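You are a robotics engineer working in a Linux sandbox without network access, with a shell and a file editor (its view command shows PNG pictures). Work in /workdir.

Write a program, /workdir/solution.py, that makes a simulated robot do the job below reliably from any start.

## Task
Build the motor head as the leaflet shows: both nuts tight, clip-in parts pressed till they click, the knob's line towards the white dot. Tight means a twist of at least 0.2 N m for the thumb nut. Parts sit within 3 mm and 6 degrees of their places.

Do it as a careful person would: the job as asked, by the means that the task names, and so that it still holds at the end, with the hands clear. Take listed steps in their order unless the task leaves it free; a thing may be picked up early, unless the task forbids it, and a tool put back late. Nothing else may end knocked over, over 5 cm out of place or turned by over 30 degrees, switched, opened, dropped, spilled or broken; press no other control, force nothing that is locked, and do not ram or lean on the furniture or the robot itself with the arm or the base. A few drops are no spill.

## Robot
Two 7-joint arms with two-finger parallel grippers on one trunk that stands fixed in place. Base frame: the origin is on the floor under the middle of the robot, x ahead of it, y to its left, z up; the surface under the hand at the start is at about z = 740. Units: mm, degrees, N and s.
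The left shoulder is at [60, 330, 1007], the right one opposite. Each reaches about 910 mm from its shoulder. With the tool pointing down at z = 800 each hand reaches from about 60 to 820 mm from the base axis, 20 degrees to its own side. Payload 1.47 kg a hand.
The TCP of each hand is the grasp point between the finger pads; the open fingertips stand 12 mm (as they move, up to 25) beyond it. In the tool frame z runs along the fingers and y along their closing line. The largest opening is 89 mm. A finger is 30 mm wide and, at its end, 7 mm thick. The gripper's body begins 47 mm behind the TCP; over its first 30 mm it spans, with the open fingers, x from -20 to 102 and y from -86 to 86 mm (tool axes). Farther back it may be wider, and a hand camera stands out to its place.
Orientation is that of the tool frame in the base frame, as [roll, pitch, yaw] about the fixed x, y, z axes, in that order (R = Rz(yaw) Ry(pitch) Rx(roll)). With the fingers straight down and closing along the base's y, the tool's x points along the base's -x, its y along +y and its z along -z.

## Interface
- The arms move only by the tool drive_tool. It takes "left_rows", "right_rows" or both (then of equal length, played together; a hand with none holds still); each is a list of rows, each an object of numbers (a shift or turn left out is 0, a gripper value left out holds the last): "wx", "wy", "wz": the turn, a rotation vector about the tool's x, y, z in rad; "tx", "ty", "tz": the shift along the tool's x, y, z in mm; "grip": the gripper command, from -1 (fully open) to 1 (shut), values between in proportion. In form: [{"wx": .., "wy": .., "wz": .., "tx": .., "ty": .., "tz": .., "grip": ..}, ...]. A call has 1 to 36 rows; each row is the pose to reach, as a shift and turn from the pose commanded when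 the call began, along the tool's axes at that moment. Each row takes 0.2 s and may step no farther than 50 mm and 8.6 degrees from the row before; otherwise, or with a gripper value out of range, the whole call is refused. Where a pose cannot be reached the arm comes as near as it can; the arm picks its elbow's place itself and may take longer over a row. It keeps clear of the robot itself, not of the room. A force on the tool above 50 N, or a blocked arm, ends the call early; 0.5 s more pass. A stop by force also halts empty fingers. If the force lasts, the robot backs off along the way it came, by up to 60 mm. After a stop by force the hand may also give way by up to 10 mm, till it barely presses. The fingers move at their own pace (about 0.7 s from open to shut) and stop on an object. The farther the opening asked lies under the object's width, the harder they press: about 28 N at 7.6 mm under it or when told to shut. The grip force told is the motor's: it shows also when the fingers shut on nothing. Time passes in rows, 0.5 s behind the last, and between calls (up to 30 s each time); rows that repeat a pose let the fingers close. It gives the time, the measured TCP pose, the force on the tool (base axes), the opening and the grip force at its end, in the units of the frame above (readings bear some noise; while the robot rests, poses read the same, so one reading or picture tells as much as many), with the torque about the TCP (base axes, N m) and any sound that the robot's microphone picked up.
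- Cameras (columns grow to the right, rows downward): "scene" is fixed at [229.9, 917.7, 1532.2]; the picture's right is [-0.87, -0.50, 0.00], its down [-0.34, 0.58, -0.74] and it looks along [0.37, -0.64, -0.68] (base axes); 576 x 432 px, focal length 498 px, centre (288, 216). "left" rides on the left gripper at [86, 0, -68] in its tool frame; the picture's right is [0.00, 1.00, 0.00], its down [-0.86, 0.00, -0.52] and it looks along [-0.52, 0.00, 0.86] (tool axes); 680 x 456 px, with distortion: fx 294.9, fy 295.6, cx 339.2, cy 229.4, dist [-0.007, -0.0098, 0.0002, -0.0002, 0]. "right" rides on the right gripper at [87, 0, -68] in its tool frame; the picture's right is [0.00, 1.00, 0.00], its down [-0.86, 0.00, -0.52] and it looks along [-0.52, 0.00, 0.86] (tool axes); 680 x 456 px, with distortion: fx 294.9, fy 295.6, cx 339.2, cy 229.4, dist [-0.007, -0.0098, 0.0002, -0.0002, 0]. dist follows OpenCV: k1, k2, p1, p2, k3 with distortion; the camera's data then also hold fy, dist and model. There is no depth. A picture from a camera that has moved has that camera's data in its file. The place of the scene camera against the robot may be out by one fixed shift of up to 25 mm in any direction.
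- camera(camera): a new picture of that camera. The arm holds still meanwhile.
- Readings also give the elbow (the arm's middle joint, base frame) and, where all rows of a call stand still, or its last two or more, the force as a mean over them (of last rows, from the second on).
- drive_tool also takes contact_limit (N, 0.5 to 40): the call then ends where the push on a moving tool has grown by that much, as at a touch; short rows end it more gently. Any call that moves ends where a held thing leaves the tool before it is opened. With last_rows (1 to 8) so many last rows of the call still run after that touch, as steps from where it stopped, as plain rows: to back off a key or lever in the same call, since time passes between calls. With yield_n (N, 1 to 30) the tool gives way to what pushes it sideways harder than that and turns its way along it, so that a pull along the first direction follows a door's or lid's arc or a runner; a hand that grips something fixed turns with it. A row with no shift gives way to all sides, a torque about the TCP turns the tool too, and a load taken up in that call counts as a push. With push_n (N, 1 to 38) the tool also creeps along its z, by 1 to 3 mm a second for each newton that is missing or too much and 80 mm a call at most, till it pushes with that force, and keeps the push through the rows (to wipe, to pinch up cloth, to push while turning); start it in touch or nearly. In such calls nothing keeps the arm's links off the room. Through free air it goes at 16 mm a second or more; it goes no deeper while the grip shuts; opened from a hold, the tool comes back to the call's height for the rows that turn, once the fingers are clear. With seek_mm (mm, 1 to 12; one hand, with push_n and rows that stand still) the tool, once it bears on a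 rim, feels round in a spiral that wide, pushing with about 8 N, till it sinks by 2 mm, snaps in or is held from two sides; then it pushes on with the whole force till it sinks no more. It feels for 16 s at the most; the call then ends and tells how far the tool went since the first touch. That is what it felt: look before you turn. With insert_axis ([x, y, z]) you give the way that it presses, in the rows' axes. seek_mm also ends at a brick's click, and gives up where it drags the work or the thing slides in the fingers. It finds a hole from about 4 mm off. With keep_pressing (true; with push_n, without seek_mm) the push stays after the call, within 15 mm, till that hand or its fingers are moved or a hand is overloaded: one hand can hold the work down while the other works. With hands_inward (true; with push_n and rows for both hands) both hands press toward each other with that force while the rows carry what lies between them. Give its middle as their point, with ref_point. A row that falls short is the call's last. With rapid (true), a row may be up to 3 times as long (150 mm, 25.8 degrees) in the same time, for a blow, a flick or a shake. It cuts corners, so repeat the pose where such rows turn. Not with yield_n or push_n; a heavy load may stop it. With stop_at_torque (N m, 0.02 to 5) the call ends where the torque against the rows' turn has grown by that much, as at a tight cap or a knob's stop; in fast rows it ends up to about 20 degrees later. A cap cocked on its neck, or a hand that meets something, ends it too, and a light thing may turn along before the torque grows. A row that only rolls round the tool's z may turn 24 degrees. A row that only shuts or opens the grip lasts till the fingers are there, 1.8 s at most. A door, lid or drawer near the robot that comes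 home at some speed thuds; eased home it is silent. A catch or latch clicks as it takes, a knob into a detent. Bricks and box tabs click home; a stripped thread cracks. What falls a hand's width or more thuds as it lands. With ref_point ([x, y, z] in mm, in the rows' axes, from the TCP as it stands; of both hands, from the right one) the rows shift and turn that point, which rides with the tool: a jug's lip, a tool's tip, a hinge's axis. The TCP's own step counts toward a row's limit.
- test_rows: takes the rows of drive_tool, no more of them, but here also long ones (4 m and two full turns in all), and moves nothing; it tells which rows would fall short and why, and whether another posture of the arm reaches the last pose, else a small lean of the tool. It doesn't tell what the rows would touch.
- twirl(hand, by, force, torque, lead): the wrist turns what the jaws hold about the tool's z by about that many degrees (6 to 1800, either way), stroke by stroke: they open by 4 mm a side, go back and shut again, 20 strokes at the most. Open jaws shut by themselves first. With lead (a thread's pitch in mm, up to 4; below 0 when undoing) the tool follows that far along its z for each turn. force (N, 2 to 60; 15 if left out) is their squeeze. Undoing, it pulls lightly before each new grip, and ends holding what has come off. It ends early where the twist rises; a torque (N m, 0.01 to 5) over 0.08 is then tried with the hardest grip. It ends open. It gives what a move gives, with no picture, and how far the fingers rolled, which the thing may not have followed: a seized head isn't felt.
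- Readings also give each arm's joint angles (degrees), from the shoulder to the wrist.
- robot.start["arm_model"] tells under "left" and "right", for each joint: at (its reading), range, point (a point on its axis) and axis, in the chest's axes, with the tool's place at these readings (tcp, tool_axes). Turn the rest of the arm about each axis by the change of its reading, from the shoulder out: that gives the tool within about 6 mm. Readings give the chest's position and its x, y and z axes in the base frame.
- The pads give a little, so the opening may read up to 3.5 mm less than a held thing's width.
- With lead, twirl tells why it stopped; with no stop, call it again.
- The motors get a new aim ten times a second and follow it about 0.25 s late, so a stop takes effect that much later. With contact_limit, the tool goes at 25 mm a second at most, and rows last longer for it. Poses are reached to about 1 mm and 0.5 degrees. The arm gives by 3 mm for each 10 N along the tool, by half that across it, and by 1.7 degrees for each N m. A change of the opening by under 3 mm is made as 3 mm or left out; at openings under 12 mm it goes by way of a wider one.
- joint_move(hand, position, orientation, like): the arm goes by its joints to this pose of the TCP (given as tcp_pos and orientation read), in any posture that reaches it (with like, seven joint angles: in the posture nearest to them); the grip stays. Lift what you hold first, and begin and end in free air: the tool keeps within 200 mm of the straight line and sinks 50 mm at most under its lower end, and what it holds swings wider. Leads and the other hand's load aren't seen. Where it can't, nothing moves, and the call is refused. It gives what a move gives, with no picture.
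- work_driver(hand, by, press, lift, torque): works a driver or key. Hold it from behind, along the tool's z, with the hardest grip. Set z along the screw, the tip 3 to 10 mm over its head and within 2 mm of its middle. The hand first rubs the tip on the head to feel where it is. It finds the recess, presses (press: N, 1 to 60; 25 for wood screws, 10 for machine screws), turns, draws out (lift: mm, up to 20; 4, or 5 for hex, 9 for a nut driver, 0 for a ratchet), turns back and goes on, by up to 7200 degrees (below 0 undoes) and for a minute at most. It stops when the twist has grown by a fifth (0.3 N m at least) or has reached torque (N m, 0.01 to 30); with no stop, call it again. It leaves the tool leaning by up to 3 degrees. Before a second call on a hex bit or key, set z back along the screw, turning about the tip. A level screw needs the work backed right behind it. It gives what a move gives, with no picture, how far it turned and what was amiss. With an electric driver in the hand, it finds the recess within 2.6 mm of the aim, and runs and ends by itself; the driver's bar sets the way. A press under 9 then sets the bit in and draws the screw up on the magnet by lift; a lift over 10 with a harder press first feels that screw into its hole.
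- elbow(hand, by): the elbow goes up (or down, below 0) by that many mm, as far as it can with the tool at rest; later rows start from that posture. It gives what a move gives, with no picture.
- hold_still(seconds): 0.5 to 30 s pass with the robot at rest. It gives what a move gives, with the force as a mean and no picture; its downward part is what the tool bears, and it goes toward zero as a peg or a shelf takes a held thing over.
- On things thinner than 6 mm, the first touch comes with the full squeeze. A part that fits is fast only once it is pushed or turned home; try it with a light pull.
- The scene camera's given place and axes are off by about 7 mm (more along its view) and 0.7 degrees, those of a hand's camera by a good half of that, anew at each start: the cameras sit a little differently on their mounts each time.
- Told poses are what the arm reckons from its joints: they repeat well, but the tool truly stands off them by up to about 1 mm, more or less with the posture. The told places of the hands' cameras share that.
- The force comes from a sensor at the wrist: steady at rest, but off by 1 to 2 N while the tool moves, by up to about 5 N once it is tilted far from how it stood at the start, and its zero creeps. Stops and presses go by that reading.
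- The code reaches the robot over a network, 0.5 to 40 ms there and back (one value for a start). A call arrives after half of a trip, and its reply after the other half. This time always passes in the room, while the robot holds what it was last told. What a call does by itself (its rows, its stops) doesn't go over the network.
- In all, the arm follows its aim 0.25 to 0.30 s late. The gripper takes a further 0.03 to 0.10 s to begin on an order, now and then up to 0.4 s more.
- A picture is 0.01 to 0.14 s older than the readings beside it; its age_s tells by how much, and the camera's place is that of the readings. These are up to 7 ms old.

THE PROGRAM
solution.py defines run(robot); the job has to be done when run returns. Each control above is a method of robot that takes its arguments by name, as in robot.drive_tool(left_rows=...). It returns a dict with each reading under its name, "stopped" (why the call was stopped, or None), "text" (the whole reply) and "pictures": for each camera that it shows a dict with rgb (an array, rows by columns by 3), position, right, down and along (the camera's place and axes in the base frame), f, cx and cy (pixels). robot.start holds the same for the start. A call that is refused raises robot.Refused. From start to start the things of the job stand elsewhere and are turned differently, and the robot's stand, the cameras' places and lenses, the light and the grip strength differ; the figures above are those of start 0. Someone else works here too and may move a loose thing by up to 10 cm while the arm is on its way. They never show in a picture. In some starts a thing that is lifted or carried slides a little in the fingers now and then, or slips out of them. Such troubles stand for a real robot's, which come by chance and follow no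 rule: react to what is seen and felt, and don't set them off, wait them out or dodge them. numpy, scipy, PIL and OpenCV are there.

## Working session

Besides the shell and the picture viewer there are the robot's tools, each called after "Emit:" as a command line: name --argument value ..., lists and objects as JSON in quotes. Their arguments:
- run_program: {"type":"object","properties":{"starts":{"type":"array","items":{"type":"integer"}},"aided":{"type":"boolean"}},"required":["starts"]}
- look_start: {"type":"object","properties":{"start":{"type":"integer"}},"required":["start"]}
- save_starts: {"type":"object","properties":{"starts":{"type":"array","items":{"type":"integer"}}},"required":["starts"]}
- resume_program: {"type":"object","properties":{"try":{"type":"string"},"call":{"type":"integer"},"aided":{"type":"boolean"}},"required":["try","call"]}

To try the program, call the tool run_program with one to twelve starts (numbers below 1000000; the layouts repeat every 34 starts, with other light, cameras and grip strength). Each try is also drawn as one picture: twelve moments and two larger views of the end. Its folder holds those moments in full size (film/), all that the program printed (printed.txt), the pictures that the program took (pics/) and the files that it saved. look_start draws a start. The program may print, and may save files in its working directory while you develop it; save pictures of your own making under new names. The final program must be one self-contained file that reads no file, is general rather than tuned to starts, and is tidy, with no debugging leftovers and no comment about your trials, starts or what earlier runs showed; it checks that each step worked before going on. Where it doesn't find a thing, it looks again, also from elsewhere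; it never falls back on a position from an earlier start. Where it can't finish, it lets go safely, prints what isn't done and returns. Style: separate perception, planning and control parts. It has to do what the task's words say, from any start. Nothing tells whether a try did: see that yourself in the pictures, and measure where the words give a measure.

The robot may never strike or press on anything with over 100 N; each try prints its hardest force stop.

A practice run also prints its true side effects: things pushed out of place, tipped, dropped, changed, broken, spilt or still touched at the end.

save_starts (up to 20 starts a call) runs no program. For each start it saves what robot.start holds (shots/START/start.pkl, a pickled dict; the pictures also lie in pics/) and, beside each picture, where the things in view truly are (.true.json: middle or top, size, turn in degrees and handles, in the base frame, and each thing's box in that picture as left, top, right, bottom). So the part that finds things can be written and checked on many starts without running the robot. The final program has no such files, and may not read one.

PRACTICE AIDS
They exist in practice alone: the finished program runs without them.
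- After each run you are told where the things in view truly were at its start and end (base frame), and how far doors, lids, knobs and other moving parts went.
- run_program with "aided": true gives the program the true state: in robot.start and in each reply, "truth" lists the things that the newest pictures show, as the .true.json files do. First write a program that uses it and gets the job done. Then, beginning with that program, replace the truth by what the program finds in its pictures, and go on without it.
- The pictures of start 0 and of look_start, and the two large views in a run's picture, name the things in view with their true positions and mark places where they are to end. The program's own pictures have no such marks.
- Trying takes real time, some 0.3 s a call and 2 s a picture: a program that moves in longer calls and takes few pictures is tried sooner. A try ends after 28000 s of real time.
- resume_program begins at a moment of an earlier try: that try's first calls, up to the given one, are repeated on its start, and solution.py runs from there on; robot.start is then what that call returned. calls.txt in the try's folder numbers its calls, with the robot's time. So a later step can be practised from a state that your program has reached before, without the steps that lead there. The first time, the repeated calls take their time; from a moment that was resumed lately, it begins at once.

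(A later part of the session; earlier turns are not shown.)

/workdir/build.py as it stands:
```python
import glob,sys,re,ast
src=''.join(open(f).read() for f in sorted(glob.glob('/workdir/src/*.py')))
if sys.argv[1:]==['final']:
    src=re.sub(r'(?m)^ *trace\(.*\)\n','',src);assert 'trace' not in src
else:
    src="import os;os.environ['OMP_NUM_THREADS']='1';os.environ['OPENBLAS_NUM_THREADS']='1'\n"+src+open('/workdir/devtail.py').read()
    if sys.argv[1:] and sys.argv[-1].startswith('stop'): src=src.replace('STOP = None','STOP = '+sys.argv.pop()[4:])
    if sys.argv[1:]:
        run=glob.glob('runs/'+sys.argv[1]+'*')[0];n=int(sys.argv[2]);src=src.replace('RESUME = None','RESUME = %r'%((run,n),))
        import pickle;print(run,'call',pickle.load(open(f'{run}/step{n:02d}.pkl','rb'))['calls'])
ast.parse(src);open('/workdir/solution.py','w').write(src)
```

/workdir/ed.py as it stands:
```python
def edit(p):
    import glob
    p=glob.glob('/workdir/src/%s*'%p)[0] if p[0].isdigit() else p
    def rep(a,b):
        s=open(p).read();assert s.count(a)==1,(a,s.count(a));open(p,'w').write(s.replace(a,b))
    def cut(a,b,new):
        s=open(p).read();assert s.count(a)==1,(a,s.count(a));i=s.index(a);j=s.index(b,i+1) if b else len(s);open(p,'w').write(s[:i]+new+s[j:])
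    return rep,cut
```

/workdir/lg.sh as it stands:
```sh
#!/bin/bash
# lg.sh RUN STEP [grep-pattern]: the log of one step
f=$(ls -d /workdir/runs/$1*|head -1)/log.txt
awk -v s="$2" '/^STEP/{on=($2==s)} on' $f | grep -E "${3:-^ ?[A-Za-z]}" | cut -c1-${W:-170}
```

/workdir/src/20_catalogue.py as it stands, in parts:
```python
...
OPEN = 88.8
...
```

```bash
cd /workdir && (./py -m cProfile -o /tmp/p.prof t_kin.py 62 & ./py t_kin.py 45 ; wait) && ./py - <<'E'
import pstats
pstats.Stats('/tmp/p.prof').sort_stats('cumtime').print_stats(28)
E
```

```text
45 ok 104s moves 22 swings 107 {} 
62 ok 157s moves 24 swings 119 {} 
Sun Jan  3 07:18:54 2027    /tmp/p.prof

         12765606 function calls (12749426 primitive calls) in 158.430 seconds

   Ordered by: cumulative time
   List reduced from 2449 to 28 due to restriction <28>

   ncalls  tottime  percall  cumtime  percall filename:lineno(function)
    411/1    0.008    0.000  158.435  158.435 {built-in method builtins.exec}
        1    0.000    0.000  158.435  158.435 t_kin.py:1(<module>)
        1    0.000    0.000  157.394  157.394 t_kin.py:4(simulate)
        1    0.000    0.000  157.038  157.038 /workdir/src/60_job.py:422(build)
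       22    0.000    0.000  157.037    7.138 /workdir/src/60_job.py:393(persist)
       20    0.002    0.000  133.157    6.658 /workdir/src/60_job.py:363(fit)
       20    0.004    0.000  120.866    6.043 /workdir/src/60_job.py:341(bring)
      259    0.890    0.003  101.851    0.393 /workdir/src/40_planning.py:262(__init__)
      123    0.000    0.000   85.512    0.695 {built-in method builtins.next}
       24    0.000    0.000   85.290    3.554 /workdir/src/40_planning.py:505(next_move)
       48    0.009    0.000   85.288    1.777 /workdir/src/40_planning.py:512(<genexpr>)
       24    0.017    0.001   85.279    3.553 /workdir/src/40_planning.py:435(plan_transfer)
   101596    1.769    0.000   79.611    0.001 /workdir/src/40_planning.py:286(_stance)
    30485   24.094    0.001   76.262    0.003 /workdir/src/40_planning.py:179(hand_lift)
      206    0.017    0.000   45.190    0.219 /workdir/src/40_planning.py:424(stops)
      364    2.894    0.008   41.373    0.114 /workdir/src/40_planning.py:124(__init__)
    70062   15.875    0.000   41.037    0.001 /workdir/src/40_planning.py:143(lift)
      346    0.005    0.000   39.687    0.115 /workdir/src/40_planning.py:157(relief_without)
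       24    0.001    0.000   34.637    1.443 t_kin.py:39(carry_out)
       24    0.001    0.000   34.636    1.443 /workdir/src/60_job.py:226(carry_out)
      277    0.001    0.000   31.689    0.114 /workdir/src/50_control.py:162(relief)
    27111    6.690    0.000   23.839    0.001 /workdir/src/10_geometry.py:140(hit)
        1    0.000    0.000   23.631   23.631 /workdir/src/60_job.py:332(make_room)
        2    0.000    0.000   22.227   11.114 /workdir/src/40_planning.py:578(next_chore)
        2    0.020    0.010   21.635   10.817 /workdir/src/40_planning.py:543(boxed_in)
       68    0.003    0.000   21.424    0.315 /workdir/src/50_control.py:205(hover)
    31773    8.369    0.000   17.098    0.001 /workdir/src/10_geometry.py:129(_span)
   210186   11.297    0.000   16.929    0.000 /workdir/src/40_planning.py:152(<genexpr>)
```

```bash
cd /workdir && W=190 ./lg.sh 030_start44 11 '.' | tail -22; W=190 ./lg.sh 030_start44 12 | head -30;  grep -n -E "^STEP|SETBACK" runs/030_start44/log.txt | cut -c1-100 | tail -22
```

```text
 hand cover q4.4 s0.88 d[0.83 0.63 0.33] r[-0.08  0.47 -0.03]; q4.4 s0.89 d[0.82 0.65 0.33] r[-0.08  0.46 -0.02]; i122_hand
 hold cover change 0.71 s0.88 q4.4 dw0.0
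 HELD cover true-model in tool [ 0.  -0.8 -0.2] tilt 1/0 yaw -88.0/-87.9
  #675 1370s l drive 28r tx=-33.81 ty=-0.51 tz=125.44 wy=-0.01 contact_limit=6 p[616.2 303.7 949.1] F[-0.8  0.6 -4.1] w52.1  
  #676 camera
 hand cover q4.4 s0.90 d[-0.23 -0.09 -0.01] r[-0.03 -0.02  0.23]; q4.3 s0.89 d[-0.23 -0.1  -0.01] r[-0.04 -0.01  0.24]; i123_hand
 hold cover change 0.19 s0.90 q4.4 dw0.0
 HELD cover true-model in tool [-0.4 -1.  -0. ] tilt 0/0 yaw -88.0/-87.8
  #678 1372s l drive 2r tx=-1.05 ty=0.04 tz=4.84 wz=-0.00  p[616.7 303.9 944.6] F[-0.5  0.5 -4.1] w52.1  
  #679 1373s l drive 6r tx=-3.52 ty=0.01 tz=13.55 contact_limit=3.5 p[616.4 304.5 930.4] F[-0.5  0.5 -4.1] w52.1  
  #680 1378s l drive 24r tx=-6.78 ty=0.03 tz=26.13 contact_limit=4.0 p[616.5 304.  910.5] F[-0.9  0.2 -2.2] w52.1 STOP 
 peck cover aim [0. 0.] at [-0.06 -0.32  4.17] gap 0.0
  #681 1380s l drive 10r tx=-2.55 ty=0.01 tz=9.84 contact_limit=12.0 p[616.5 304.1 910.4] F[-0.5  0.7 -2.3] w52.1 STOP 
 lowered cover 4.07
  #682 1381s l drive 2r grip=-0.40  p[616.3 303.6 910. ] F[-0.9  0.5  0.1] w61.6  
  #683 1383s l drive 6r tx=6.28 ty=-0.03 tz=-24.20  p[616.7 303.6 935.7] F[-0.6  0.7 -0.1] w61.6  
  #684 1384s l drive 2r tx=2.93 ty=-0.17 tz=-9.36  p[617.  303.5 944.8] F[-0.7  0.5  0.1] w61.6  
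  #685 1385s l drive 2r grip=-1.00  p[617.  303.5 944.8] F[-0.8  0.6  0.2] w88.8  
  #686 camera
 track cover q3.0 s0.43 d[-0.77 -0.12 -0.  ] r[ 0.    0.   -0.28] i124_cover
 lies cover 0.78 0.28
 TRUE cover [615. 306. 827.] in deck [ 1.1  2.  12.8] yaw 0.0 tilt 2.0 model off [-2.2 -0.5 -4.8]
STEP 12 thumb nut call 687 sim 1385 cpu 197
TRANSFER thumb nut [428.6  446.81 749.  ] lean 0 left tilt 0>0 w27 to cover
 track thumb nut q5.5 s0.90 d[0.14 0.41 0.  ] r[0. 0. 0.] i125_thumb_nut
 track thumb nut q5.9 s0.90 d[0.14 0.69 0.  ] r[0. 0. 0.] i126_thumb_nut
 track cover q1.9 s0.35 d[0.04 0.1  0.  ] r[0.   0.   0.02] i127_cover
SETBACK the cover isn't where it was call 700
 DIFF cover [615. 306. 827.] in deck [ 1.1  2.  12.8] yaw 0.0 tilt 2.0 model off [-2.2 -0.5 -4.8]
 set down 0.2
 track cover q2.8 s0.41 d[0.71 0.01 0.  ] r[0.   0.   0.13] i128_cover
 track vent cap q5.4 s0.81 d[ 1.08 -1.53  0.  ] r[0. 0. 0.] i129_vent_cap
 track air filter pad q6.5 s0.90 d[0.14 0.85 0.  ] r[ 0.  0. -0.] i130_air_filter_pad
 track thumb nut q5.3 s0.93 d[ 0.02 -1.39  0.  ] r[ 0.  0. -0.] i131_thumb_nut
 track rocker q4.4 s0.88 d[ 0.21 -0.03  0.  ] r[0.  0.  0.8] i132_rocker
 track pilot lens q5.3 s0.83 d[0.02 0.26 0.  ] r[ 0.   -0.    1.06] i133_pilot_lens
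TRANSFER thumb nut [565.02 568.61 749.  ] lean 0 left tilt 0>0 w27 to cover
 track thumb nut q5.3 s0.84 d[-0.03  1.25  0.  ] r[0. 0. 0.] i134_thumb_nut
 track thumb nut q5.4 s0.83 d[ 0.25 -0.03  0.  ] r[0.   0.   0.02] i135_thumb_nut
 track cover q2.0 s0.37 d[-0.07  0.43 -0.  ] r[-0.    0.    0.03] i136_cover
SETBACK the cover isn't where it was call 729
 DIFF cover [615. 306. 827.] in deck [ 1.1  2.  12.8] yaw 0.0 tilt 2.0 model off [-1.5 -0.5 -4.8]
 set down -0.2
 track cover q2.9 s0.45 d[0.72 0.19 0.  ] r[0.  0.  0.1] i137_cover
 track vent cap q5.9 s0.91 d[-0.27 -0.56  0.  ] r[0. 0. 0.] i138_vent_cap
 track air filter pad q6.5 s0.94 d[0.   0.01 0.  ] r[ 0.  0. -0.] i139_air_filter_pad
 track thumb nut q5.4 s0.95 d[-0.04 -0.91  0.  ] r[0. 0. 0.] i140_thumb_nut
 track rocker q4.1 s0.89 d[-0.35 -0.14  0.  ] r[0.   0.   0.27] i141_rocker
 track pilot lens q5.3 s0.80 d[-0.09 -0.15  0.  ] r[-0.    0.   -0.87] i142_pilot_lens
TRANSFER thumb nut [564.96 569.09 749.  ] lean 0 left tilt 0>0 w27 to cover
 track thumb nut q5.3 s0.86 d[-0.48  0.87  0.  ] r[ 0.  0. -0.] i143_thumb_nut
 track thumb nut q5.7 s0.83 d[-0.03  0.39  0.  ] r[ 0.    0.   -0.01] i144_thumb_nut
208:STEP 2 speed board call 147 sim 336 cpu 126
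287:STEP 3 capacitor call 207 sim 463 cpu 134
350:STEP 4 relay call 256 sim 551 cpu 137
455:SETBACK the relay is upside down call 340
568:STEP 5 silencer call 424 sim 888 cpu 167
617:STEP 6 silencer call 459 sim 958 cpu 173
664:STEP 7 exhaust filter call 491 sim 1023 cpu 176
730:STEP 8 gasket call 539 sim 1112 cpu 179
801:STEP 9 motor call 590 sim 1216 cpu 185
844:STEP 10 motor mount call 620 sim 1269 cpu 189
902:STEP 11 cover call 659 sim 1341 cpu 193
943:STEP 12 thumb nut call 687 sim 1385 cpu 197
961:SETBACK the cover isn't where it was call 700
1002:SETBACK the cover isn't where it was call 729
1071:STEP 13 thumb nut call 778 sim 1714 cpu 218
1117:STEP 14 pilot lens call 811 sim 1907 cpu 225
1142:SETBACK the cover isn't where it was call 829
1232:STEP 15 rocker call 891 sim 2057 cpu 248
1311:STEP 16 knob call 949 sim 2147 cpu 252
1369:STEP 17 air filter pad call 990 sim 2215 cpu 257
1410:STEP 18 vent cap call 1018 sim 2263 cpu 262
1469:STEP 19 handle call 1061 sim 2337 cpu 267
```

```bash
cd /workdir && for d in runs/02[2-9]_* runs/030_*; do if grep -q 'lowered cover' $d/log.txt; then echo "== $d"; grep -E 'TRANSFER cover|lowered cover|TRUE cover|TRUE motor|felt motor|TRUE gasket' $d/log.txt | cut -c1-120; fi; done | tail -90; (nohup ./py t_kin.py $(seq 102 2 135) > /tmp/k1.txt 2>&1 &) ; (nohup ./py t_kin.py $(seq 103 2 135) > /tmp/k2.txt 2>&1 &)
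```

```text
== runs/023_start36
 TRUE gasket [655. 231. 756.] in deck [-1. -1. 11.] yaw 151.0 tilt 2.0 model off [ 0.4 -0.4  1. ]
 felt motor -3.32 False
 felt motor -3.22 False
 felt motor -3.32 False
 felt motor -3.22 False
 felt motor -3.32 False
 felt motor -3.22 False
 TRUE motor [655. 229. 814.] in deck [ 1.  -1.  17.8] yaw 0.0 tilt 0.0 model off [1.  0.1 3.7]
 TRUE motor mount [655. 230. 871.] in deck [ -0.   -1.  123.5] yaw 61.0 tilt 3.0 model off None
 felt motor mount 9.13 False
 felt motor mount -2.87 False
 TRUE motor mount [656. 229. 864.] in deck [  1.   -0.  116.5] yaw 150.0 tilt 0.0 model off [0.4 0.1 3. ]
TRANSFER cover [713.47 588.54 814.25] lean 0 left tilt 15>15 w52 to deck
 lowered cover -0.71
 TRUE cover [657. 230. 823.] in deck [0.  1.  8.8] yaw 0.0 tilt 0.0 model off [ 0.2 -0.7 -0.8]
== runs/023_start38
 TRUE gasket [592. 282. 756.] in deck [ 0.  0. 11.] yaw -180.0 tilt 2.0 model off [-0.9  1.4  1. ]
 felt motor -2.82 False
 TRUE motor [591. 282. 814.] in deck [-0.1 -1.  17.8] yaw -180.0 tilt 0.0 model off [1.  0.  3.7]
 felt motor mount -2.37 False
 TRUE motor mount [592. 282. 864.] in deck [  0.    0.  116.5] yaw 105.0 tilt 0.0 model off [-0.6  1.2  3. ]
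TRANSFER cover [632.65 715.08 814.25] lean 0 left tilt 15>15 w52 to deck
 lowered cover -0.3
 TRUE cover [592. 283. 823.] in deck [-1.   0.1  8.8] yaw 0.0 tilt 0.0 model off [ 0.1  1.1 -0.8]
== runs/026_start34
 TRUE gasket [605. 179. 757.] in deck [ 1. -1. 12.] yaw -66.0 tilt 0.0 model off [ 0.4  0.6 -0. ]
 felt motor 1.48 False
 TRUE motor [606. 181. 815.] in deck [-1.   0.  18.8] yaw 0.0 tilt 0.0 model off [-0.  -0.3 -0.8]
 felt motor mount 6.42 False
 felt motor mount 0.32 False
 TRUE motor mount [606. 180. 864.] in deck [  0.    0.  116.5] yaw 16.0 tilt 0.0 model off [-0.7  1.  -0. ]
TRANSFER cover [660.18 585.27 814.25] lean 0 left tilt 0>0 w52 to deck
 lowered cover -0.22
 TRUE cover [606. 180. 823.] in deck [0.  0.  8.8] yaw 0.0 tilt 0.0 model off [ 1.  -0.6 -0.8]
== runs/026_start51
 TRUE gasket [657. 231. 757.] in deck [-1.  0. 12.] yaw -46.0 tilt 0.0 model off [ 0.6  2.  -0. ]
 felt motor 0.98 False
 TRUE motor [656. 230. 815.] in deck [-0.  -1.  18.8] yaw -180.0 tilt 0.0 model off [-0.9  0.9 -0.8]
 felt motor mount 0.89 False
 TRUE motor mount [655. 230. 864.] in deck [ -0.   -2.  116.5] yaw 176.0 tilt 0.0 model off [ 0.   1.5 -0. ]
TRANSFER cover [676.85 657.95 814.25] lean 0 left tilt 15>15 w52 to deck
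 lowered cover 0.09
 TRUE cover [657. 230. 823.] in deck [0.  0.  8.8] yaw 0.0 tilt 0.0 model off [-0.4  0.7 -0.8]
== runs/026_start57
 TRUE gasket [642. 319. 756.] in deck [-2. -1. 11.] yaw 44.0 tilt 4.0 model off [ 1.5 -0.3  1. ]
 felt motor 2.48 False
 felt motor 1.58 False
 TRUE motor [643. 317. 815.] in deck [ 0.   0.  18.8] yaw -180.0 tilt 1.0 model off [ 0.4  0.9 -0.8]
 felt motor mount 1.29 False
 TRUE motor mount [643. 317. 865.] in deck [  0.    0.  117.5] yaw 59.0 tilt 0.0 model off [ 0.1  0.3 -1. ]
TRANSFER cover [713.61 676.68 814.25] lean 0 left tilt 15>15 w52 to deck
 lowered cover -0.59
 TRUE cover [644. 317. 823.] in deck [0.  1.  8.8] yaw 0.0 tilt 0.0 model off [-0.1  0.3 -0.8]
== runs/030_start37
 TRUE gasket [644. 215. 757.] in deck [-1.  1. 12.] yaw -57.0 tilt 0.0 model off [-0.  -0.4 -0. ]
 felt motor 0.88 False
 TRUE motor [644. 216. 814.] in deck [ 0.   1.  17.8] yaw -180.0 tilt 0.0 model off [1.7 0.3 0.2]
 felt motor mount 12.49 False
 felt motor mount 0.79 False
 TRUE motor mount [644. 216. 864.] in deck [  0.    1.  116.5] yaw 153.0 tilt 0.0 model off [-0.5 -0.9 -0. ]
TRANSFER cover [705.08 573.75 814.25] lean 0 left tilt 15>15 w52 to deck
 lowered cover -0.52
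 TRUE cover [646. 216. 823.] in deck [-0.  -1.   8.8] yaw 0.0 tilt 0.0 model off [-0.2 -0.9 -0.8]
== runs/030_start44
 TRUE gasket [615. 306. 757.] in deck [ 1.1  2.  12. ] yaw 105.0 tilt 0.0 model off [ 0.1 -1.  -0. ]
 felt motor 1.08 False
 TRUE motor [612. 307. 814.] in deck [-0.  -1.  17.8] yaw 1.0 tilt 0.0 model off [ 1.8 -0.8  0.2]
 felt motor mount 1.49 False
 TRUE motor mount [612. 307. 864.] in deck [ -0.   -1.  116.5] yaw -33.0 tilt 0.0 model off [ 1.  -0.8 -0. ]
TRANSFER cover [664.13 676.71 814.25] lean 0 left tilt 15>15 w52 to deck
 lowered cover 4.07
 TRUE cover [615. 306. 827.] in deck [ 1.1  2.  12.8] yaw 0.0 tilt 2.0 model off [-2.2 -0.5 -4.8]
== runs/030_start55
 TRUE gasket [635. 153. 756.] in deck [ 0.  1. 11.] yaw 41.0 tilt 3.0 model off [-0.8 -0.2  1. ]
 felt motor 1.38 False
 TRUE motor [634. 153. 815.] in deck [ 0.   0.  18.8] yaw -180.0 tilt 1.0 model off [ 0.7  1.  -0.8]
 felt motor mount 1.39 False
 TRUE motor mount [634. 153. 865.] in deck [  0.    0.  117.5] yaw -46.0 tilt 0.0 model off [ 0.   0.5 -1. ]
TRANSFER cover [670.06 533.12 814.25] lean 0 left tilt 0>0 w52 to deck
 lowered cover -0.71
 TRUE cover [635. 153. 823.] in deck [0.  1.  8.8] yaw 0.0 tilt 0.0 model off [ 0.5  0.4 -0.8]
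```

```bash
cd /workdir && ./py - <<'E'
from ed import edit
rep,cut=edit('20')
rep('''    squeeze: float = OPEN ''','''    lead_in: float = 3.5     # how much of that way it has to go till it can't catch on anything
    squeeze: float = OPEN ''')
rep('steepest=30),), entry=18)','steepest=30),), entry=18, lead_in=16.3)')
rep,cut=edit('60')
rep('max(kind.entry - 3.5, gap + 0.5)','max(kind.entry - kind.lead_in, gap + 0.5)')
E
./py build.py; cat /tmp/k?.txt
```

```text
(no output)
```

Emit:
run_program --starts '[43,47,49,60,66,67]' --aided true

```text
start 43: the program ran to its end; ended at 2528 s after 1113 calls; force stops 0; side effects: mh handle on the floor; picture: runs/031_start43/film.png
truly, at the start (base frame, mm): head deck middle [616.0, 291.0, 818.0], turned -86.0 degrees; motor gasket middle [882.0, -132.0, 745.0], turned -10.0 degrees; built motor middle [697.0, 22.0, 796.0], turned -84.0 degrees; motor mount middle [719.0, -100.0, 747.0], turned -104.0 degrees; exhaust filter middle [589.0, -34.0, 770.0], turned -105.0 degrees; head cover middle [702.0, 730.0, 814.0], turned -173.0 degrees; air filter pad middle [411.0, 545.0, 747.0], turned -101.0 degrees; silencer block middle [416.0, -183.0, 773.0], turned -33.0 degrees; silencer block middle [488.0, -217.0, 773.0], turned 27.0 degrees; cord post middle [388.0, 215.0, 749.0], turned 102.0 degrees; cord post middle [437.0, 113.0, 749.0], turned 27.0 degrees; speed board middle [722.0, -194.0, 748.0], turned -86.0 degrees; round capacitor middle [533.0, 82.0, 751.0], turned 19.0 degrees; square relay middle [500.0, -45.0, 751.0], turned -86.0 degrees; thumb nut middle [475.0, 536.0, 749.0], turned -149.0 degrees; thumb nut middle [400.0, 431.0, 749.0], turned -36.0 degrees
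truly, at the end (base frame, mm): head deck middle [616.0, 291.0, 818.0], turned -86.0 degrees; head cover middle [616.0, 292.0, 822.0], turned -86.0 degrees; air filter pad middle [411.0, 545.0, 747.0], turned -101.0 degrees; cord post middle [606.0, 435.0, 765.0], turned 109.0 degrees; cord post middle [626.0, 147.0, 765.0], turned -116.0 degrees; thumb nut middle [672.0, 356.0, 889.0], turned -89.0 degrees; thumb nut middle [681.0, 234.0, 889.0], turned -147.0 degrees; speed knob middle [682.0, 425.0, 755.0], turned -121.0 degrees; air grille middle [442.0, 687.0, 747.0], turned 92.0 degrees; clip-in handle middle [318.0, 104.0, 13.0], turned -60.0 degrees
Setback: the hand met something on its way to the cord post.
Setback: the pilot lens isn't seated.
Setback: the pilot lens slipped out of the fingers.
Setback: the knob slipped out of the fingers.
Setback: no way was found to move the knob.
Setback: no way was found to move the knob.
Setback: no way was found to move the knob.
Setback: no way was found to move the knob.
Setback: no way was found to move the knob.
Setback: no way was found to move the knob.
Setback: no way was found to move the knob.
Setback: no way was found to move the knob.
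Setback: no way was found to move the knob.
Setback: no way was found to move the knob.
Setback: no way was found to move the knob.
left 4

start 47: the program ran to its end; ended at 2611 s after 1191 calls; force stops 0; side effects: none; picture: runs/031_start47/film.png
truly, at the start (base frame, mm): head deck middle [631.0, 223.0, 818.0], turned -88.0 degrees; motor gasket middle [705.0, -170.0, 745.0], turned -90.0 degrees; built motor middle [700.0, -28.0, 796.0], turned -87.0 degrees; motor mount middle [618.0, -254.0, 747.0], turned 169.0 degrees; exhaust filter middle [543.0, -257.0, 770.0], turned 52.0 degrees; head cover middle [641.0, 529.0, 814.0], turned -92.0 degrees; air filter pad middle [434.0, 483.0, 747.0], turned 109.0 degrees; silencer block middle [506.0, -94.0, 773.0], turned -104.0 degrees; silencer block middle [451.0, -238.0, 773.0], turned 159.0 degrees; cord post middle [423.0, 386.0, 749.0], turned -57.0 degrees; cord post middle [384.0, 243.0, 749.0], turned 115.0 degrees; speed board middle [534.0, -169.0, 748.0], turned -66.0 degrees; round capacitor middle [548.0, -36.0, 763.0], turned -55.0 degrees; square relay middle [686.0, -251.0, 751.0], turned -146.0 degrees; thumb nut middle [437.0, 419.0, 749.0], turned -103.0 degrees; thumb nut middle [449.0, 62.0, 749.0], turned -13.0 degrees
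truly, at the end (base frame, mm): head deck middle [631.0, 222.0, 818.0], turned -87.0 degrees; head cover middle [631.0, 223.0, 822.0], turned -88.0 degrees; cord post middle [624.0, 366.0, 765.0], turned 35.0 degrees; cord post middle [637.0, 79.0, 765.0], turned 152.0 degrees; thumb nut middle [689.0, 286.0, 889.0], turned -87.0 degrees; thumb nut middle [694.0, 164.0, 889.0], turned -167.0 degrees; red rocker middle [569.0, 262.0, 878.0], turned 92.0 degrees; pilot lens middle [553.0, 220.0, 880.0], turned -145.0 degrees; speed knob middle [575.0, 176.0, 889.0], turned -88.0 degrees; air grille middle [631.0, 223.0, 894.0], turned 122.0 degrees; clip-in handle middle [631.0, 223.0, 904.0], turned 92.0 degrees
Setback: the relay is upside down.
Setback: the motor mount isn't seated.
left 0

start 49: the program ran to its end; ended at 665 s after 265 calls; force stops 0; side effects: none; picture: runs/031_start49/film.png
truly, at the start (base frame, mm): head deck middle [606.0, 189.0, 818.0], turned -88.0 degrees; motor gasket middle [848.0, -142.0, 745.0], turned 90.0 degrees; built motor middle [700.0, -75.0, 796.0], turned -82.0 degrees; motor mount middle [603.0, -262.0, 747.0], turned -104.0 degrees; exhaust filter middle [420.0, -268.0, 770.0], turned -164.0 degrees; head cover middle [661.0, 542.0, 814.0], turned -96.0 degrees; air filter pad middle [464.0, 411.0, 747.0], turned -68.0 degrees; silencer block middle [546.0, -137.0, 773.0], turned 6.0 degrees; silencer block middle [747.0, -234.0, 773.0], turned -112.0 degrees; cord post middle [398.0, 402.0, 749.0], turned -37.0 degrees; cord post middle [389.0, 219.0, 749.0], turned -64.0 degrees; speed board middle [524.0, -275.0, 748.0], turned -65.0 degrees; round capacitor middle [670.0, -254.0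, 751.0], turned -100.0 degrees; square relay middle [669.0, -328.0, 751.0], turned 37.0 degrees; thumb nut middle [423.0, 335.0, 749.0], turned -144.0 degrees; thumb nut middle [553.0, -41.0, 749.0], turned 85.0 degrees
truly, at the end (base frame, mm): head deck middle [606.0, 189.0, 818.0], turned -88.0 degrees; motor gasket middle [848.0, -142.0, 745.0], turned 90.0 degrees; built motor middle [700.0, -75.0, 796.0], turned -82.0 degrees; motor mount middle [603.0, -262.0, 747.0], turned -104.0 degrees; exhaust filter middle [420.0, -268.0, 770.0], turned -164.0 degrees; head cover middle [661.0, 542.0, 814.0], turned -96.0 degrees; air filter pad middle [464.0, 411.0, 747.0], turned -68.0 degrees; silencer block middle [546.0, -137.0, 773.0], turned 6.0 degrees; silencer block middle [747.0, -234.0, 773.0], turned -112.0 degrees; cord post middle [601.0, 333.0, 765.0], turned 17.0 degrees; cord post middle [612.0, 45.0, 765.0], turned -88.0 degrees; speed board middle [396.0, -86.0, 747.0], turned 89.0 degrees; round capacitor middle [670.0, -254.0, 751.0], turned -100.0 degrees; square relay middle [669.0, -328.0, 751.0], turned 37.0 degrees; thumb nut middle [423.0, 335.0, 749.0], turned -144.0 degrees; thumb nut middle [553.0, -41.0, 749.0], turned 85.0 degrees
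Setback: no way was found to move the speed board.
Setback: no way was found to move the speed board.
Setback: no way was found to move the speed board.
Setback: no way was found to move the speed board.
Setback: no way was found to move the speed board.
Setback: no way was found to move the speed board.
Setback: no way was found to move the speed board.
Setback: no way was found to move the speed board.
Setback: no way was found to move the speed board.
Setback: no way was found to move the speed board.
Setback: no way was found to move the speed board.
Setback: no way was found to move the speed board.
left 18

start 60: the program ran to its end; ended at 2330 s after 1097 calls; force stops 2, the hardest at 50 N; side effects: none; picture: runs/031_start60/film.png
truly, at the start (base frame, mm): head deck middle [639.0, 308.0, 818.0], turned -90.0 degrees; motor gasket middle [853.0, -67.0, 745.0], turned -55.0 degrees; built motor middle [699.0, 5.0, 796.0], turned -84.0 degrees; motor mount middle [436.0, -74.0, 747.0], turned -91.0 degrees; exhaust filter middle [541.0, -101.0, 770.0], turned -33.0 degrees; head cover middle [700.0, 689.0, 814.0], turned -127.0 degrees; air filter pad middle [443.0, 510.0, 747.0], turned -93.0 degrees; silencer block middle [443.0, -187.0, 773.0], turned -98.0 degrees; silencer block middle [689.0, -233.0, 773.0], turned 168.0 degrees; cord post middle [387.0, 354.0, 749.0], turned -104.0 degrees; cord post middle [430.0, 307.0, 772.0], turned -90.0 degrees; speed board middle [664.0, -129.0, 748.0], turned -108.0 degrees; round capacitor middle [618.0, 113.0, 763.0], turned -118.0 degrees; square relay middle [546.0, -219.0, 751.0], turned -169.0 degrees; thumb nut middle [461.0, 424.0, 749.0], turned -88.0 degrees; thumb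 nut middle [492.0, 108.0, 749.0], turned -1.0 degrees
truly, at the end (base frame, mm): head deck middle [640.0, 307.0, 818.0], turned -90.0 degrees; head cover middle [640.0, 308.0, 822.0], turned -90.0 degrees; cord post middle [639.0, 163.0, 765.0], turned 135.0 degrees; cord post middle [641.0, 451.0, 765.0], turned -75.0 degrees; thumb nut middle [701.0, 367.0, 889.0], turned -7.0 degrees; thumb nut middle [701.0, 245.0, 889.0], turned 87.0 degrees; red rocker middle [581.0, 350.0, 878.0], turned -90.0 degrees; pilot lens middle [562.0, 309.0, 880.0], turned -135.0 degrees; speed knob middle [582.0, 264.0, 889.0], turned -90.0 degrees; air grille middle [640.0, 308.0, 894.0], turned 117.0 degrees; clip-in handle middle [640.0, 308.0, 904.0], turned 89.0 degrees
Setback: the relay is upside down.
Setback: the exhaust filter didn't go into its place.
left 0

start 66: the program ran to its end; ended at 2423 s after 1101 calls; force stops 0; side effects: none; picture: runs/031_start66/film.png
truly, at the start (base frame, mm): head deck middle [672.0, 136.0, 818.0], turned -80.0 degrees; motor gasket middle [904.0, -298.0, 745.0], turned 58.0 degrees; built motor middle [701.0, -135.0, 796.0], turned 87.0 degrees; motor mount middle [696.0, -348.0, 747.0], turned -67.0 degrees; exhaust filter middle [491.0, -293.0, 770.0], turned -175.0 degrees; head cover middle [680.0, 497.0, 814.0], turned -88.0 degrees; air filter pad middle [521.0, 471.0, 747.0], turned -169.0 degrees; silencer block middle [651.0, -249.0, 773.0], turned -36.0 degrees; silencer block middle [540.0, -220.0, 773.0], turned -98.0 degrees; cord post middle [493.0, 558.0, 749.0], turned -21.0 degrees; cord post middle [463.0, 364.0, 749.0], turned 146.0 degrees; speed board middle [531.0, -117.0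, 748.0], turned 75.0 degrees; round capacitor middle [442.0, 73.0, 751.0], turned 100.0 degrees; square relay middle [601.0, -155.0, 751.0], turned -171.0 degrees; thumb nut middle [460.0, 440.0, 749.0], turned 87.0 degrees; thumb nut middle [457.0, 6.0, 749.0], turned -54.0 degrees
truly, at the end (base frame, mm): head deck middle [638.0, 144.0, 818.0], turned -82.0 degrees; built motor middle [638.0, 143.0, 814.0], turned -82.0 degrees; head cover middle [637.0, 144.0, 822.0], turned -82.0 degrees; air filter pad middle [637.0, 145.0, 887.0], turned 97.0 degrees; cord post middle [618.0, 287.0, 765.0], turned -96.0 degrees; thumb nut middle [707.0, 92.0, 889.0], turned 82.0 degrees; thumb nut middle [690.0, 213.0, 889.0], turned -8.0 degrees; red rocker middle [572.0, 178.0, 878.0], turned -82.0 degrees; pilot lens middle [560.0, 134.0, 880.0], turned -128.0 degrees; speed knob middle [586.0, 93.0, 889.0], turned -84.0 degrees; air grille middle [637.0, 144.0, 894.0], turned 55.0 degrees; clip-in handle middle [637.0, 144.0, 904.0], turned 98.0 degrees
Setback: the capacitor is upside down.
Setback: the relay is upside down.
Setback: the gasket has slid in the fingers.
Setback: the air filter pad slipped out of the fingers.
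left 0

start 67: the program ran to its end; ended at 2151 s after 1005 calls; force stops 0; side effects: none; picture: runs/031_start67/film.png
truly, at the start (base frame, mm): head deck middle [587.0, 81.0, 818.0], turned -88.0 degrees; motor gasket middle [774.0, -381.0, 745.0], turned 79.0 degrees; built motor middle [684.0, -196.0, 796.0], turned -84.0 degrees; motor mount middle [606.0, -353.0, 747.0], turned 76.0 degrees; exhaust filter middle [676.0, -367.0, 770.0], turned -57.0 degrees; head cover middle [756.0, 473.0, 814.0], turned -162.0 degrees; air filter pad middle [451.0, 300.0, 747.0], turned -82.0 degrees; silencer block middle [520.0, -251.0, 773.0], turned -143.0 degrees; silencer block middle [531.0, -455.0, 773.0], turned 142.0 degrees; cord post middle [420.0, 235.0, 749.0], turned 37.0 degrees; cord post middle [391.0, 97.0, 749.0], turned -92.0 degrees; speed board middle [576.0, -175.0, 768.0], turned -95.0 degrees; round capacitor middle [427.0, -358.0, 751.0], turned -110.0 degrees; square relay middle [539.0, -326.0, 751.0], turned -114.0 degrees; thumb nut middle [385.0, 305.0, 749.0], turned 88.0 degrees; thumb nut middle [524.0, -122.0, 749.0], turned 90.0 degrees
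truly, at the end (base frame, mm): head deck middle [587.0, 81.0, 818.0], turned -88.0 degrees; head cover middle [587.0, 81.0, 822.0], turned -88.0 degrees; cord post middle [592.0, -63.0, 765.0], turned -163.0 degrees; thumb nut middle [650.0, 22.0, 889.0], turned 104.0 degrees; thumb nut middle [645.0, 144.0, 889.0], turned 56.0 degrees; red rocker middle [525.0, 121.0, 878.0], turned -88.0 degrees; pilot lens middle [509.0, 79.0, 880.0], turned -133.0 degrees; speed knob middle [530.0, 36.0, 889.0], turned -89.0 degrees; air grille middle [587.0, 81.0, 894.0], turned -18.0 degrees; clip-in handle middle [587.0, 81.0, 904.0], turned 92.0 degrees
Setback: the speed board didn't go into its place.
left 0
```

```bash
cd /workdir; cat /tmp/k?.txt; grep -n -E "^STEP|SETBACK|DIFF|TRANSFER" runs/031_start43/log.txt | cut -c1-150 | grep -v "no way" | head -70
```

```text
102 LEFT 19 1045s moves 3 swings 56 {} 1:no way was found to move cord post x12
104 LEFT 5 456s moves 22 swings 154 {} 15:(dropped) x1; 15:no way was found to move rocker x11
106 ok 168s moves 27 swings 132 {} 
108 LEFT 7 416s moves 20 swings 163 {} 13:(dropped) x1; 13:no way was found to move thumb nut x11
110 ok 132s moves 31 swings 182 {} 
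112 LEFT 7 375s moves 24 swings 157 {} 13:(dropped) x1; 13:no way was found to move thumb nut x11
114 LEFT 7 589s moves 19 swings 125 {} 13:(dropped) x1; 13:no way was found to move thumb nut x11
116 LEFT 19 395s moves 2 swings 60 {} 1:no way was found to move cord post x12
103 ok 571s moves 29 swings 161 {} 
105 ok 802s moves 45 swings 243 {'cord post': 7, 'capacitor': 10, 'pilot lens': 6} 14:left arm can't come down there x2
107 ok 187s moves 31 swings 186 {} 
109 LEFT 19 434s moves 3 swings 58 {} 1:no way was found to move cord post x12
111 LEFT 18 193s moves 6 swings 72 {} 2:(dropped) x1; 2:no way was found to move speed board x11
113 LEFT 19 271s moves 2 swings 47 {} 1:(dropped) x1; 1:no way was found to move cord post x11
115 ok 199s moves 31 swings 177 {} 
117 ok 90s moves 24 swings 128 {} 
119 ok 171s moves 31 swings 177 {} 
121 LEFT 19 497s moves 4 swings 66 {} 1:no way was found to move cord post x12
123 LEFT 19 353s moves 3 swings 53 {} 1:(dropped) x1; 1:no way was found to move cord post x11
52:STEP 0 cord post call 30 sim 39 cpu 75
54:TRANSFER cord post [388.2  215.19 749.44] lean 80 right tilt 10>10 w45 to table [477.84 155.   745.54]
77:TRANSFER cord post [500.   155.   749.44] lean 80 left tilt 20>60 w25 to deck
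131:STEP 1 cord post call 89 sim 192 cpu 111
132:TRANSFER cord post [436.77 113.5  749.44] lean 80 right tilt 15>75 w25 to deck
147:SETBACK the hand met something on its way to the cord post call 101
199:TRANSFER cord post [436.84 113.33 749.44] lean 80 left tilt 35>45 w25 to deck
251:STEP 2 speed board call 162 sim 346 cpu 137
253:TRANSFER speed board [ 722.19 -195.77  748.  ] lean 90 left tilt 60>30 w68 to deck
306:STEP 3 capacitor call 202 sim 423 cpu 145
308:TRANSFER capacitor [533.05  81.23 751.  ] lean 90 left tilt 0>0 w22 to table [482.  90. 751.]
331:TRANSFER capacitor [505.  90. 751.] lean 90 left tilt 15>75 w22 to deck
393:STEP 4 relay call 270 sim 555 cpu 155
394:TRANSFER relay [499.81 -45.83 751.  ] lean 90 left tilt 60>30 w22 to deck
468:STEP 5 silencer call 327 sim 660 cpu 158
469:TRANSFER silencer [ 415.09 -183.36  773.  ] lean 0 left tilt 15>15 w22 to deck
512:STEP 6 silencer call 358 sim 724 cpu 162
513:TRANSFER silencer [ 487.37 -217.82  773.  ] lean 0 right tilt 30>30 w22 to deck
560:STEP 7 exhaust filter call 392 sim 794 cpu 166
561:TRANSFER exhaust filter [588.58 -33.94 770.  ] lean 0 left tilt 0>0 w20 to deck
622:STEP 8 gasket call 437 sim 876 cpu 170
624:TRANSFER gasket [ 880.3  -132.99  745.  ] lean 0 right tilt 45>45 w21 to table [500. -45. 740.]
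650:TRANSFER gasket [500. -45. 745.] lean 0 left tilt 0>0 w21 to deck
694:STEP 9 motor call 489 sim 980 cpu 177
695:TRANSFER motor [697.31  21.21 796.25] lean 0 left tilt 15>15 w60 to deck
738:STEP 10 motor mount call 520 sim 1035 cpu 181
739:TRANSFER motor mount [ 717.22 -100.98  747.5 ] lean 0 left tilt 30>30 w42 to motor
798:STEP 11 cover call 561 sim 1107 cpu 186
809:TRANSFER cover [701.69 729.82 814.25] lean 0 left tilt 30>30 w52 to deck
851: DIFF pilot lens [389.  57. 747.] in deck [ 217.6 -242.8   -4.2] yaw 133.0 tilt 90.0 model off [-8.5 -6.7  0. ]
852:STEP 12 thumb nut call 597 sim 1169 cpu 195
853:TRANSFER thumb nut [475.86 535.74 749.  ] lean 0 left tilt 0>0 w27 to cover
905: DIFF pilot lens [389.  57. 747.] in deck [ 217.6 -242.8   -4.2] yaw 133.0 tilt 90.0 model off [-8.5 -6.7  0. ]
906: DIFF handle [318. 104.  13.] in deck [ 165.8 -310.3 -758.8] yaw 26.0 tilt 90.0 model off None
907:STEP 13 thumb nut call 635 sim 1383 cpu 199
908:TRANSFER thumb nut [400.75 430.9  749.  ] lean 0 left tilt 0>0 w27 to cover
954: DIFF pilot lens [389.  57. 747.] in deck [ 217.6 -242.8   -4.2] yaw 133.0 tilt 90.0 model off [-8.5 -6.7  0. ]
955: DIFF handle [318. 104.  13.] in deck [ 165.8 -310.3 -758.8] yaw 26.0 tilt 90.0 model off None
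956:STEP 14 pilot lens call 669 sim 1582 cpu 204
958:TRANSFER pilot lens [380.52  50.26 747.  ] lean 90 right tilt 0>90 w14 to cover
1035:SETBACK the pilot lens isn't seated call 731
1036: DIFF pilot lens [540. 292. 888.] in deck [ -6.3 -75.7 136.8] yaw -54.0 tilt 114.0 model off [-4.4 -6.8 -5.4]
1068:TRANSFER pilot lens [539.9  291.18 888.05] lean 109 left tilt 5>15 w14 to table [509.66  24.43 747.  ]
1093:TRANSFER pilot lens [500.  30. 747.] lean 90 right tilt 0>90 w14 to cover
1111:SETBACK the pilot lens slipped out of the fingers call 784
1131:TRANSFER pilot lens [534.15 105.4  747.  ] lean 90 right tilt 0>90 w14 to cover
1204: DIFF handle [318. 104.  13.] in deck [ 165.8 -310.3 -758.8] yaw 26.0 tilt 90.0 model off None
1205:STEP 15 rocker call 852 sim 1930 cpu 265
1206:TRANSFER rocker [590.6   34.84 752.5 ] lean 0 left tilt 0>0 w18 to cover
1261: DIFF handle [318. 104.  13.] in deck [ 165.8 -310.3 -758.8] yaw 26.0 tilt 90.0 model off None
1262:STEP 16 knob call 893 sim 1995 cpu 269
1263:TRANSFER knob [636.74 550.5  748.9 ] lean 0 left tilt 0>0 w30 to cover
1281:SETBACK the knob slipped out of the fingers call 908
1452: DIFF air filter pad [411. 545. 747.] in deck [-267.7 -186.8   -0.5] yaw -15.0 tilt 0.0 model off [ 4.3 -3.3  0.5]
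```

```bash
cd /workdir && grep -n -i handle runs/031_start43/log.txt | cut -c1-150 | head -20; sed -n 131,150p runs/031_start43/log.txt | cut -c1-200; grep -n -i -E "knob" runs/031_start43/log.txt | cut -c1-150 | sed -n 1,30p
```

```text
34: track handle q5.8 s0.83 d[-0.   -0.02  0.  ] r[ 0.  0. -0.] i004_handle
160: track handle q-3.7 s0.01 d[0.19 0.09 0.  ] r[ 0.    0.   -0.02] i033_handle
172: find handle q0.3 s0.46 [446.13 745.11 753.  ]
197: find handle q0.1 s0.00 [779.58 233.45 771.75]
198: refind handle q0.0 s0.00 [627.91  40.24 964.13] lean 132 i058_refind
808: find handle q0.4 s0.28 [377.34 692.62 753.  ]
906: DIFF handle [318. 104.  13.] in deck [ 165.8 -310.3 -758.8] yaw 26.0 tilt 90.0 model off None
955: DIFF handle [318. 104.  13.] in deck [ 165.8 -310.3 -758.8] yaw 26.0 tilt 90.0 model off None
1037: TRUE handle [318. 104.  13.] in deck [ 165.8 -310.3 -758.8] yaw 26.0 tilt 90.0 model off None
1051: find handle None
1065: find handle q0.6 s0.43 [586.33 207.34 753.  ]
1066: refind handle q0.0 s0.00 [369.29 192.33 940.97] lean 60 i162_refind
1113: TRUE handle [318. 104.  13.] in deck [ 165.8 -310.3 -758.8] yaw 26.0 tilt 90.0 model off None
1128: find handle None
1129: refind handle q0.0 s0.00 [702.87 131.79 945.33] lean 41 i170_refind
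1204: DIFF handle [318. 104.  13.] in deck [ 165.8 -310.3 -758.8] yaw 26.0 tilt 90.0 model off None
1261: DIFF handle [318. 104.  13.] in deck [ 165.8 -310.3 -758.8] yaw 26.0 tilt 90.0 model off None
1283: TRUE handle [318. 104.  13.] in deck [ 165.8 -310.3 -758.8] yaw 26.0 tilt 90.0 model off None
1295: find handle None
1307: find handle None
STEP 1 cord post call 89 sim 192 cpu 111
TRANSFER cord post [436.77 113.5  749.44] lean 80 right tilt 15>75 w25 to deck
  #90 197s l joint dq2 p[ 269.9  620.  1080.1] F[0.  0.3 0.1] w0.0  
  #91 198s r drive 2r grip=-1.00  p[ 270.1 -619.9 1080.1] F[0.2 0.  0.1] w88.7  
  #92 200s r joint dq0 p[ 421.9 -526.2 1054.7] F[ 0.1  0.  -0.1] w88.7  
  #93 203s r joint dq2 p[410.5 106.  946.9] F[0.5 0.  0.2] w88.7  
  #94 camera
 track cord post q5.1 s0.80 d[-1.11 -0.16  0.  ] r[-0.   -0.   -0.07] i030_cord_post
  #95 209s r drive 28r tx=11.38 ty=34.06 tz=127.00 contact_limit=6 p[409.7 104.8 814.9] F[0.4 0.1 0.2] w88.7  
  #96 camera
 track cord post q5.8 s0.73 d[ 0.58 -0.17  0.  ] r[ 0.   -0.   -0.08] i031_cord_post
  #97 211s r drive 2r grip=0.21  p[409.7 108.  821. ] F[-0.4  1.1  8.1] w35.3  
  #98 212s r drive 2r tx=-0.42 ty=-0.38 tz=0.14  p[409.7 108.  821. ] F[-0.4  1.1  8.2] w35.3  
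  #99 213s r drive 2r tx=1.69 ty=-0.73 tz=6.37  p[409.3 105.1 812.2] F[-0.8  1.3  3.6] w36.4  
  #100 214s r drive 2r tx=-0.81 ty=-0.71 tz=-2.56  p[409.8 103.8 813.3] F[-0.5  0.8  3. ] w36.4  
  #101 216s r drive 9r tx=2.07 ty=10.71 tz=35.23 contact_limit=5 p[410.8 110.1 797.3] F[-0.5  2.   3.6] w37.6 STOP 
SETBACK the hand met something on its way to the cord post call 101
  #103 217s r drive 4r tx=-1.31 ty=-3.82 tz=-14.45  p[409.9 108.8 811.4] F[-0.5  0.9  2.7] w36.4  
  #104 220s r drive 9r tx=-12.25 ty=-35.78 tz=-135.41  p[410.6 107.9 950.1] F[ 0.5  0.  -0.4] w35.6  heard: thud
  #105 223s r joint dq0 p[ 420.6 -527.2 1055.5] F[ 0.1 -0.1  0. ] w35.6  
49: track knob q4.9 s0.80 d[-0.03  0.05  0.  ] r[ 0.    0.   -2.67] i019_knob
807: track knob q4.4 s0.74 d[ 0.06 -0.13  0.  ] r[0.   0.   1.69] i129_knob
1048: track knob q3.1 s0.85 d[ 0.74 -0.17  0.  ] r[ 0.  0. -0.] i156_knob
1262:STEP 16 knob call 893 sim 1995 cpu 269
1263:TRANSFER knob [636.74 550.5  748.9 ] lean 0 left tilt 0>0 w30 to cover
1267: track knob q4.4 s0.76 d[-0.68 -0.18  0.  ] r[ 0.    0.   -1.27] i183_knob
1270: track knob q4.3 s0.75 d[0.06 0.63 0.  ] r[0.   0.   0.21] i184_knob
1281:SETBACK the knob slipped out of the fingers call 908
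1282: TRUE knob [682. 425. 755.] in deck [-129.1   75.2    6.1] yaw -35.0 tilt 90.0 model off None
1309:SETBACK no way was found to move the knob call 927
1321: track knob q4.1 s0.76 d[-0.16 -0.5   0.  ] r[ 0.   -0.    0.39] i192_knob
1323: refind knob q4.1 s0.79 [682.16 423.45 755.13] lean 95 i193_refind
1337:SETBACK no way was found to move the knob call 944
1351: track knob q3.9 s0.72 d[0.18 0.22 0.  ] r[-0.    0.    0.98] i200_knob
1353: refind knob q4.1 s0.80 [681.71 423.89 754.26] lean 90 i201_refind
1366:SETBACK no way was found to move the knob call 962
1379: track knob q3.8 s0.74 d[ 0.09 -0.1   0.  ] r[ 0.    0.   -1.62] i206_knob
1381: refind knob q4.0 s0.80 [681.82 423.69 754.65] lean 93 i207_refind
1393:SETBACK no way was found to move the knob call 979
1407: track knob q4.1 s0.82 d[0.28 0.44 0.  ] r[-0.    0.   -1.38] i211_knob
1409: refind knob q4.2 s0.85 [682.   424.28 755.18] lean 89 i212_refind
1422:SETBACK no way was found to move the knob call 999
1436: track knob q3.5 s0.64 d[ 0.1  -0.42  0.  ] r[0.   0.   3.28] i218_knob
1438: refind knob q3.8 s0.77 [682.2  423.17 752.8 ] lean 92 i219_refind
1451:SETBACK no way was found to move the knob call 1017
1466: track knob q4.1 s0.79 d[-0.07 -0.13  0.  ] r[-0.    0.   -1.86] i225_knob
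1468: refind knob q4.1 s0.80 [682.1  423.63 753.62] lean 92 i226_refind
1482:SETBACK no way was found to move the knob call 1036
1495: track knob q3.9 s0.80 d[-0.23 -0.07  0.  ] r[-0.   -0.    1.07] i232_knob
1497: refind knob q3.8 s0.75 [681.79 423.7  755.28] lean 90 i233_refind
```

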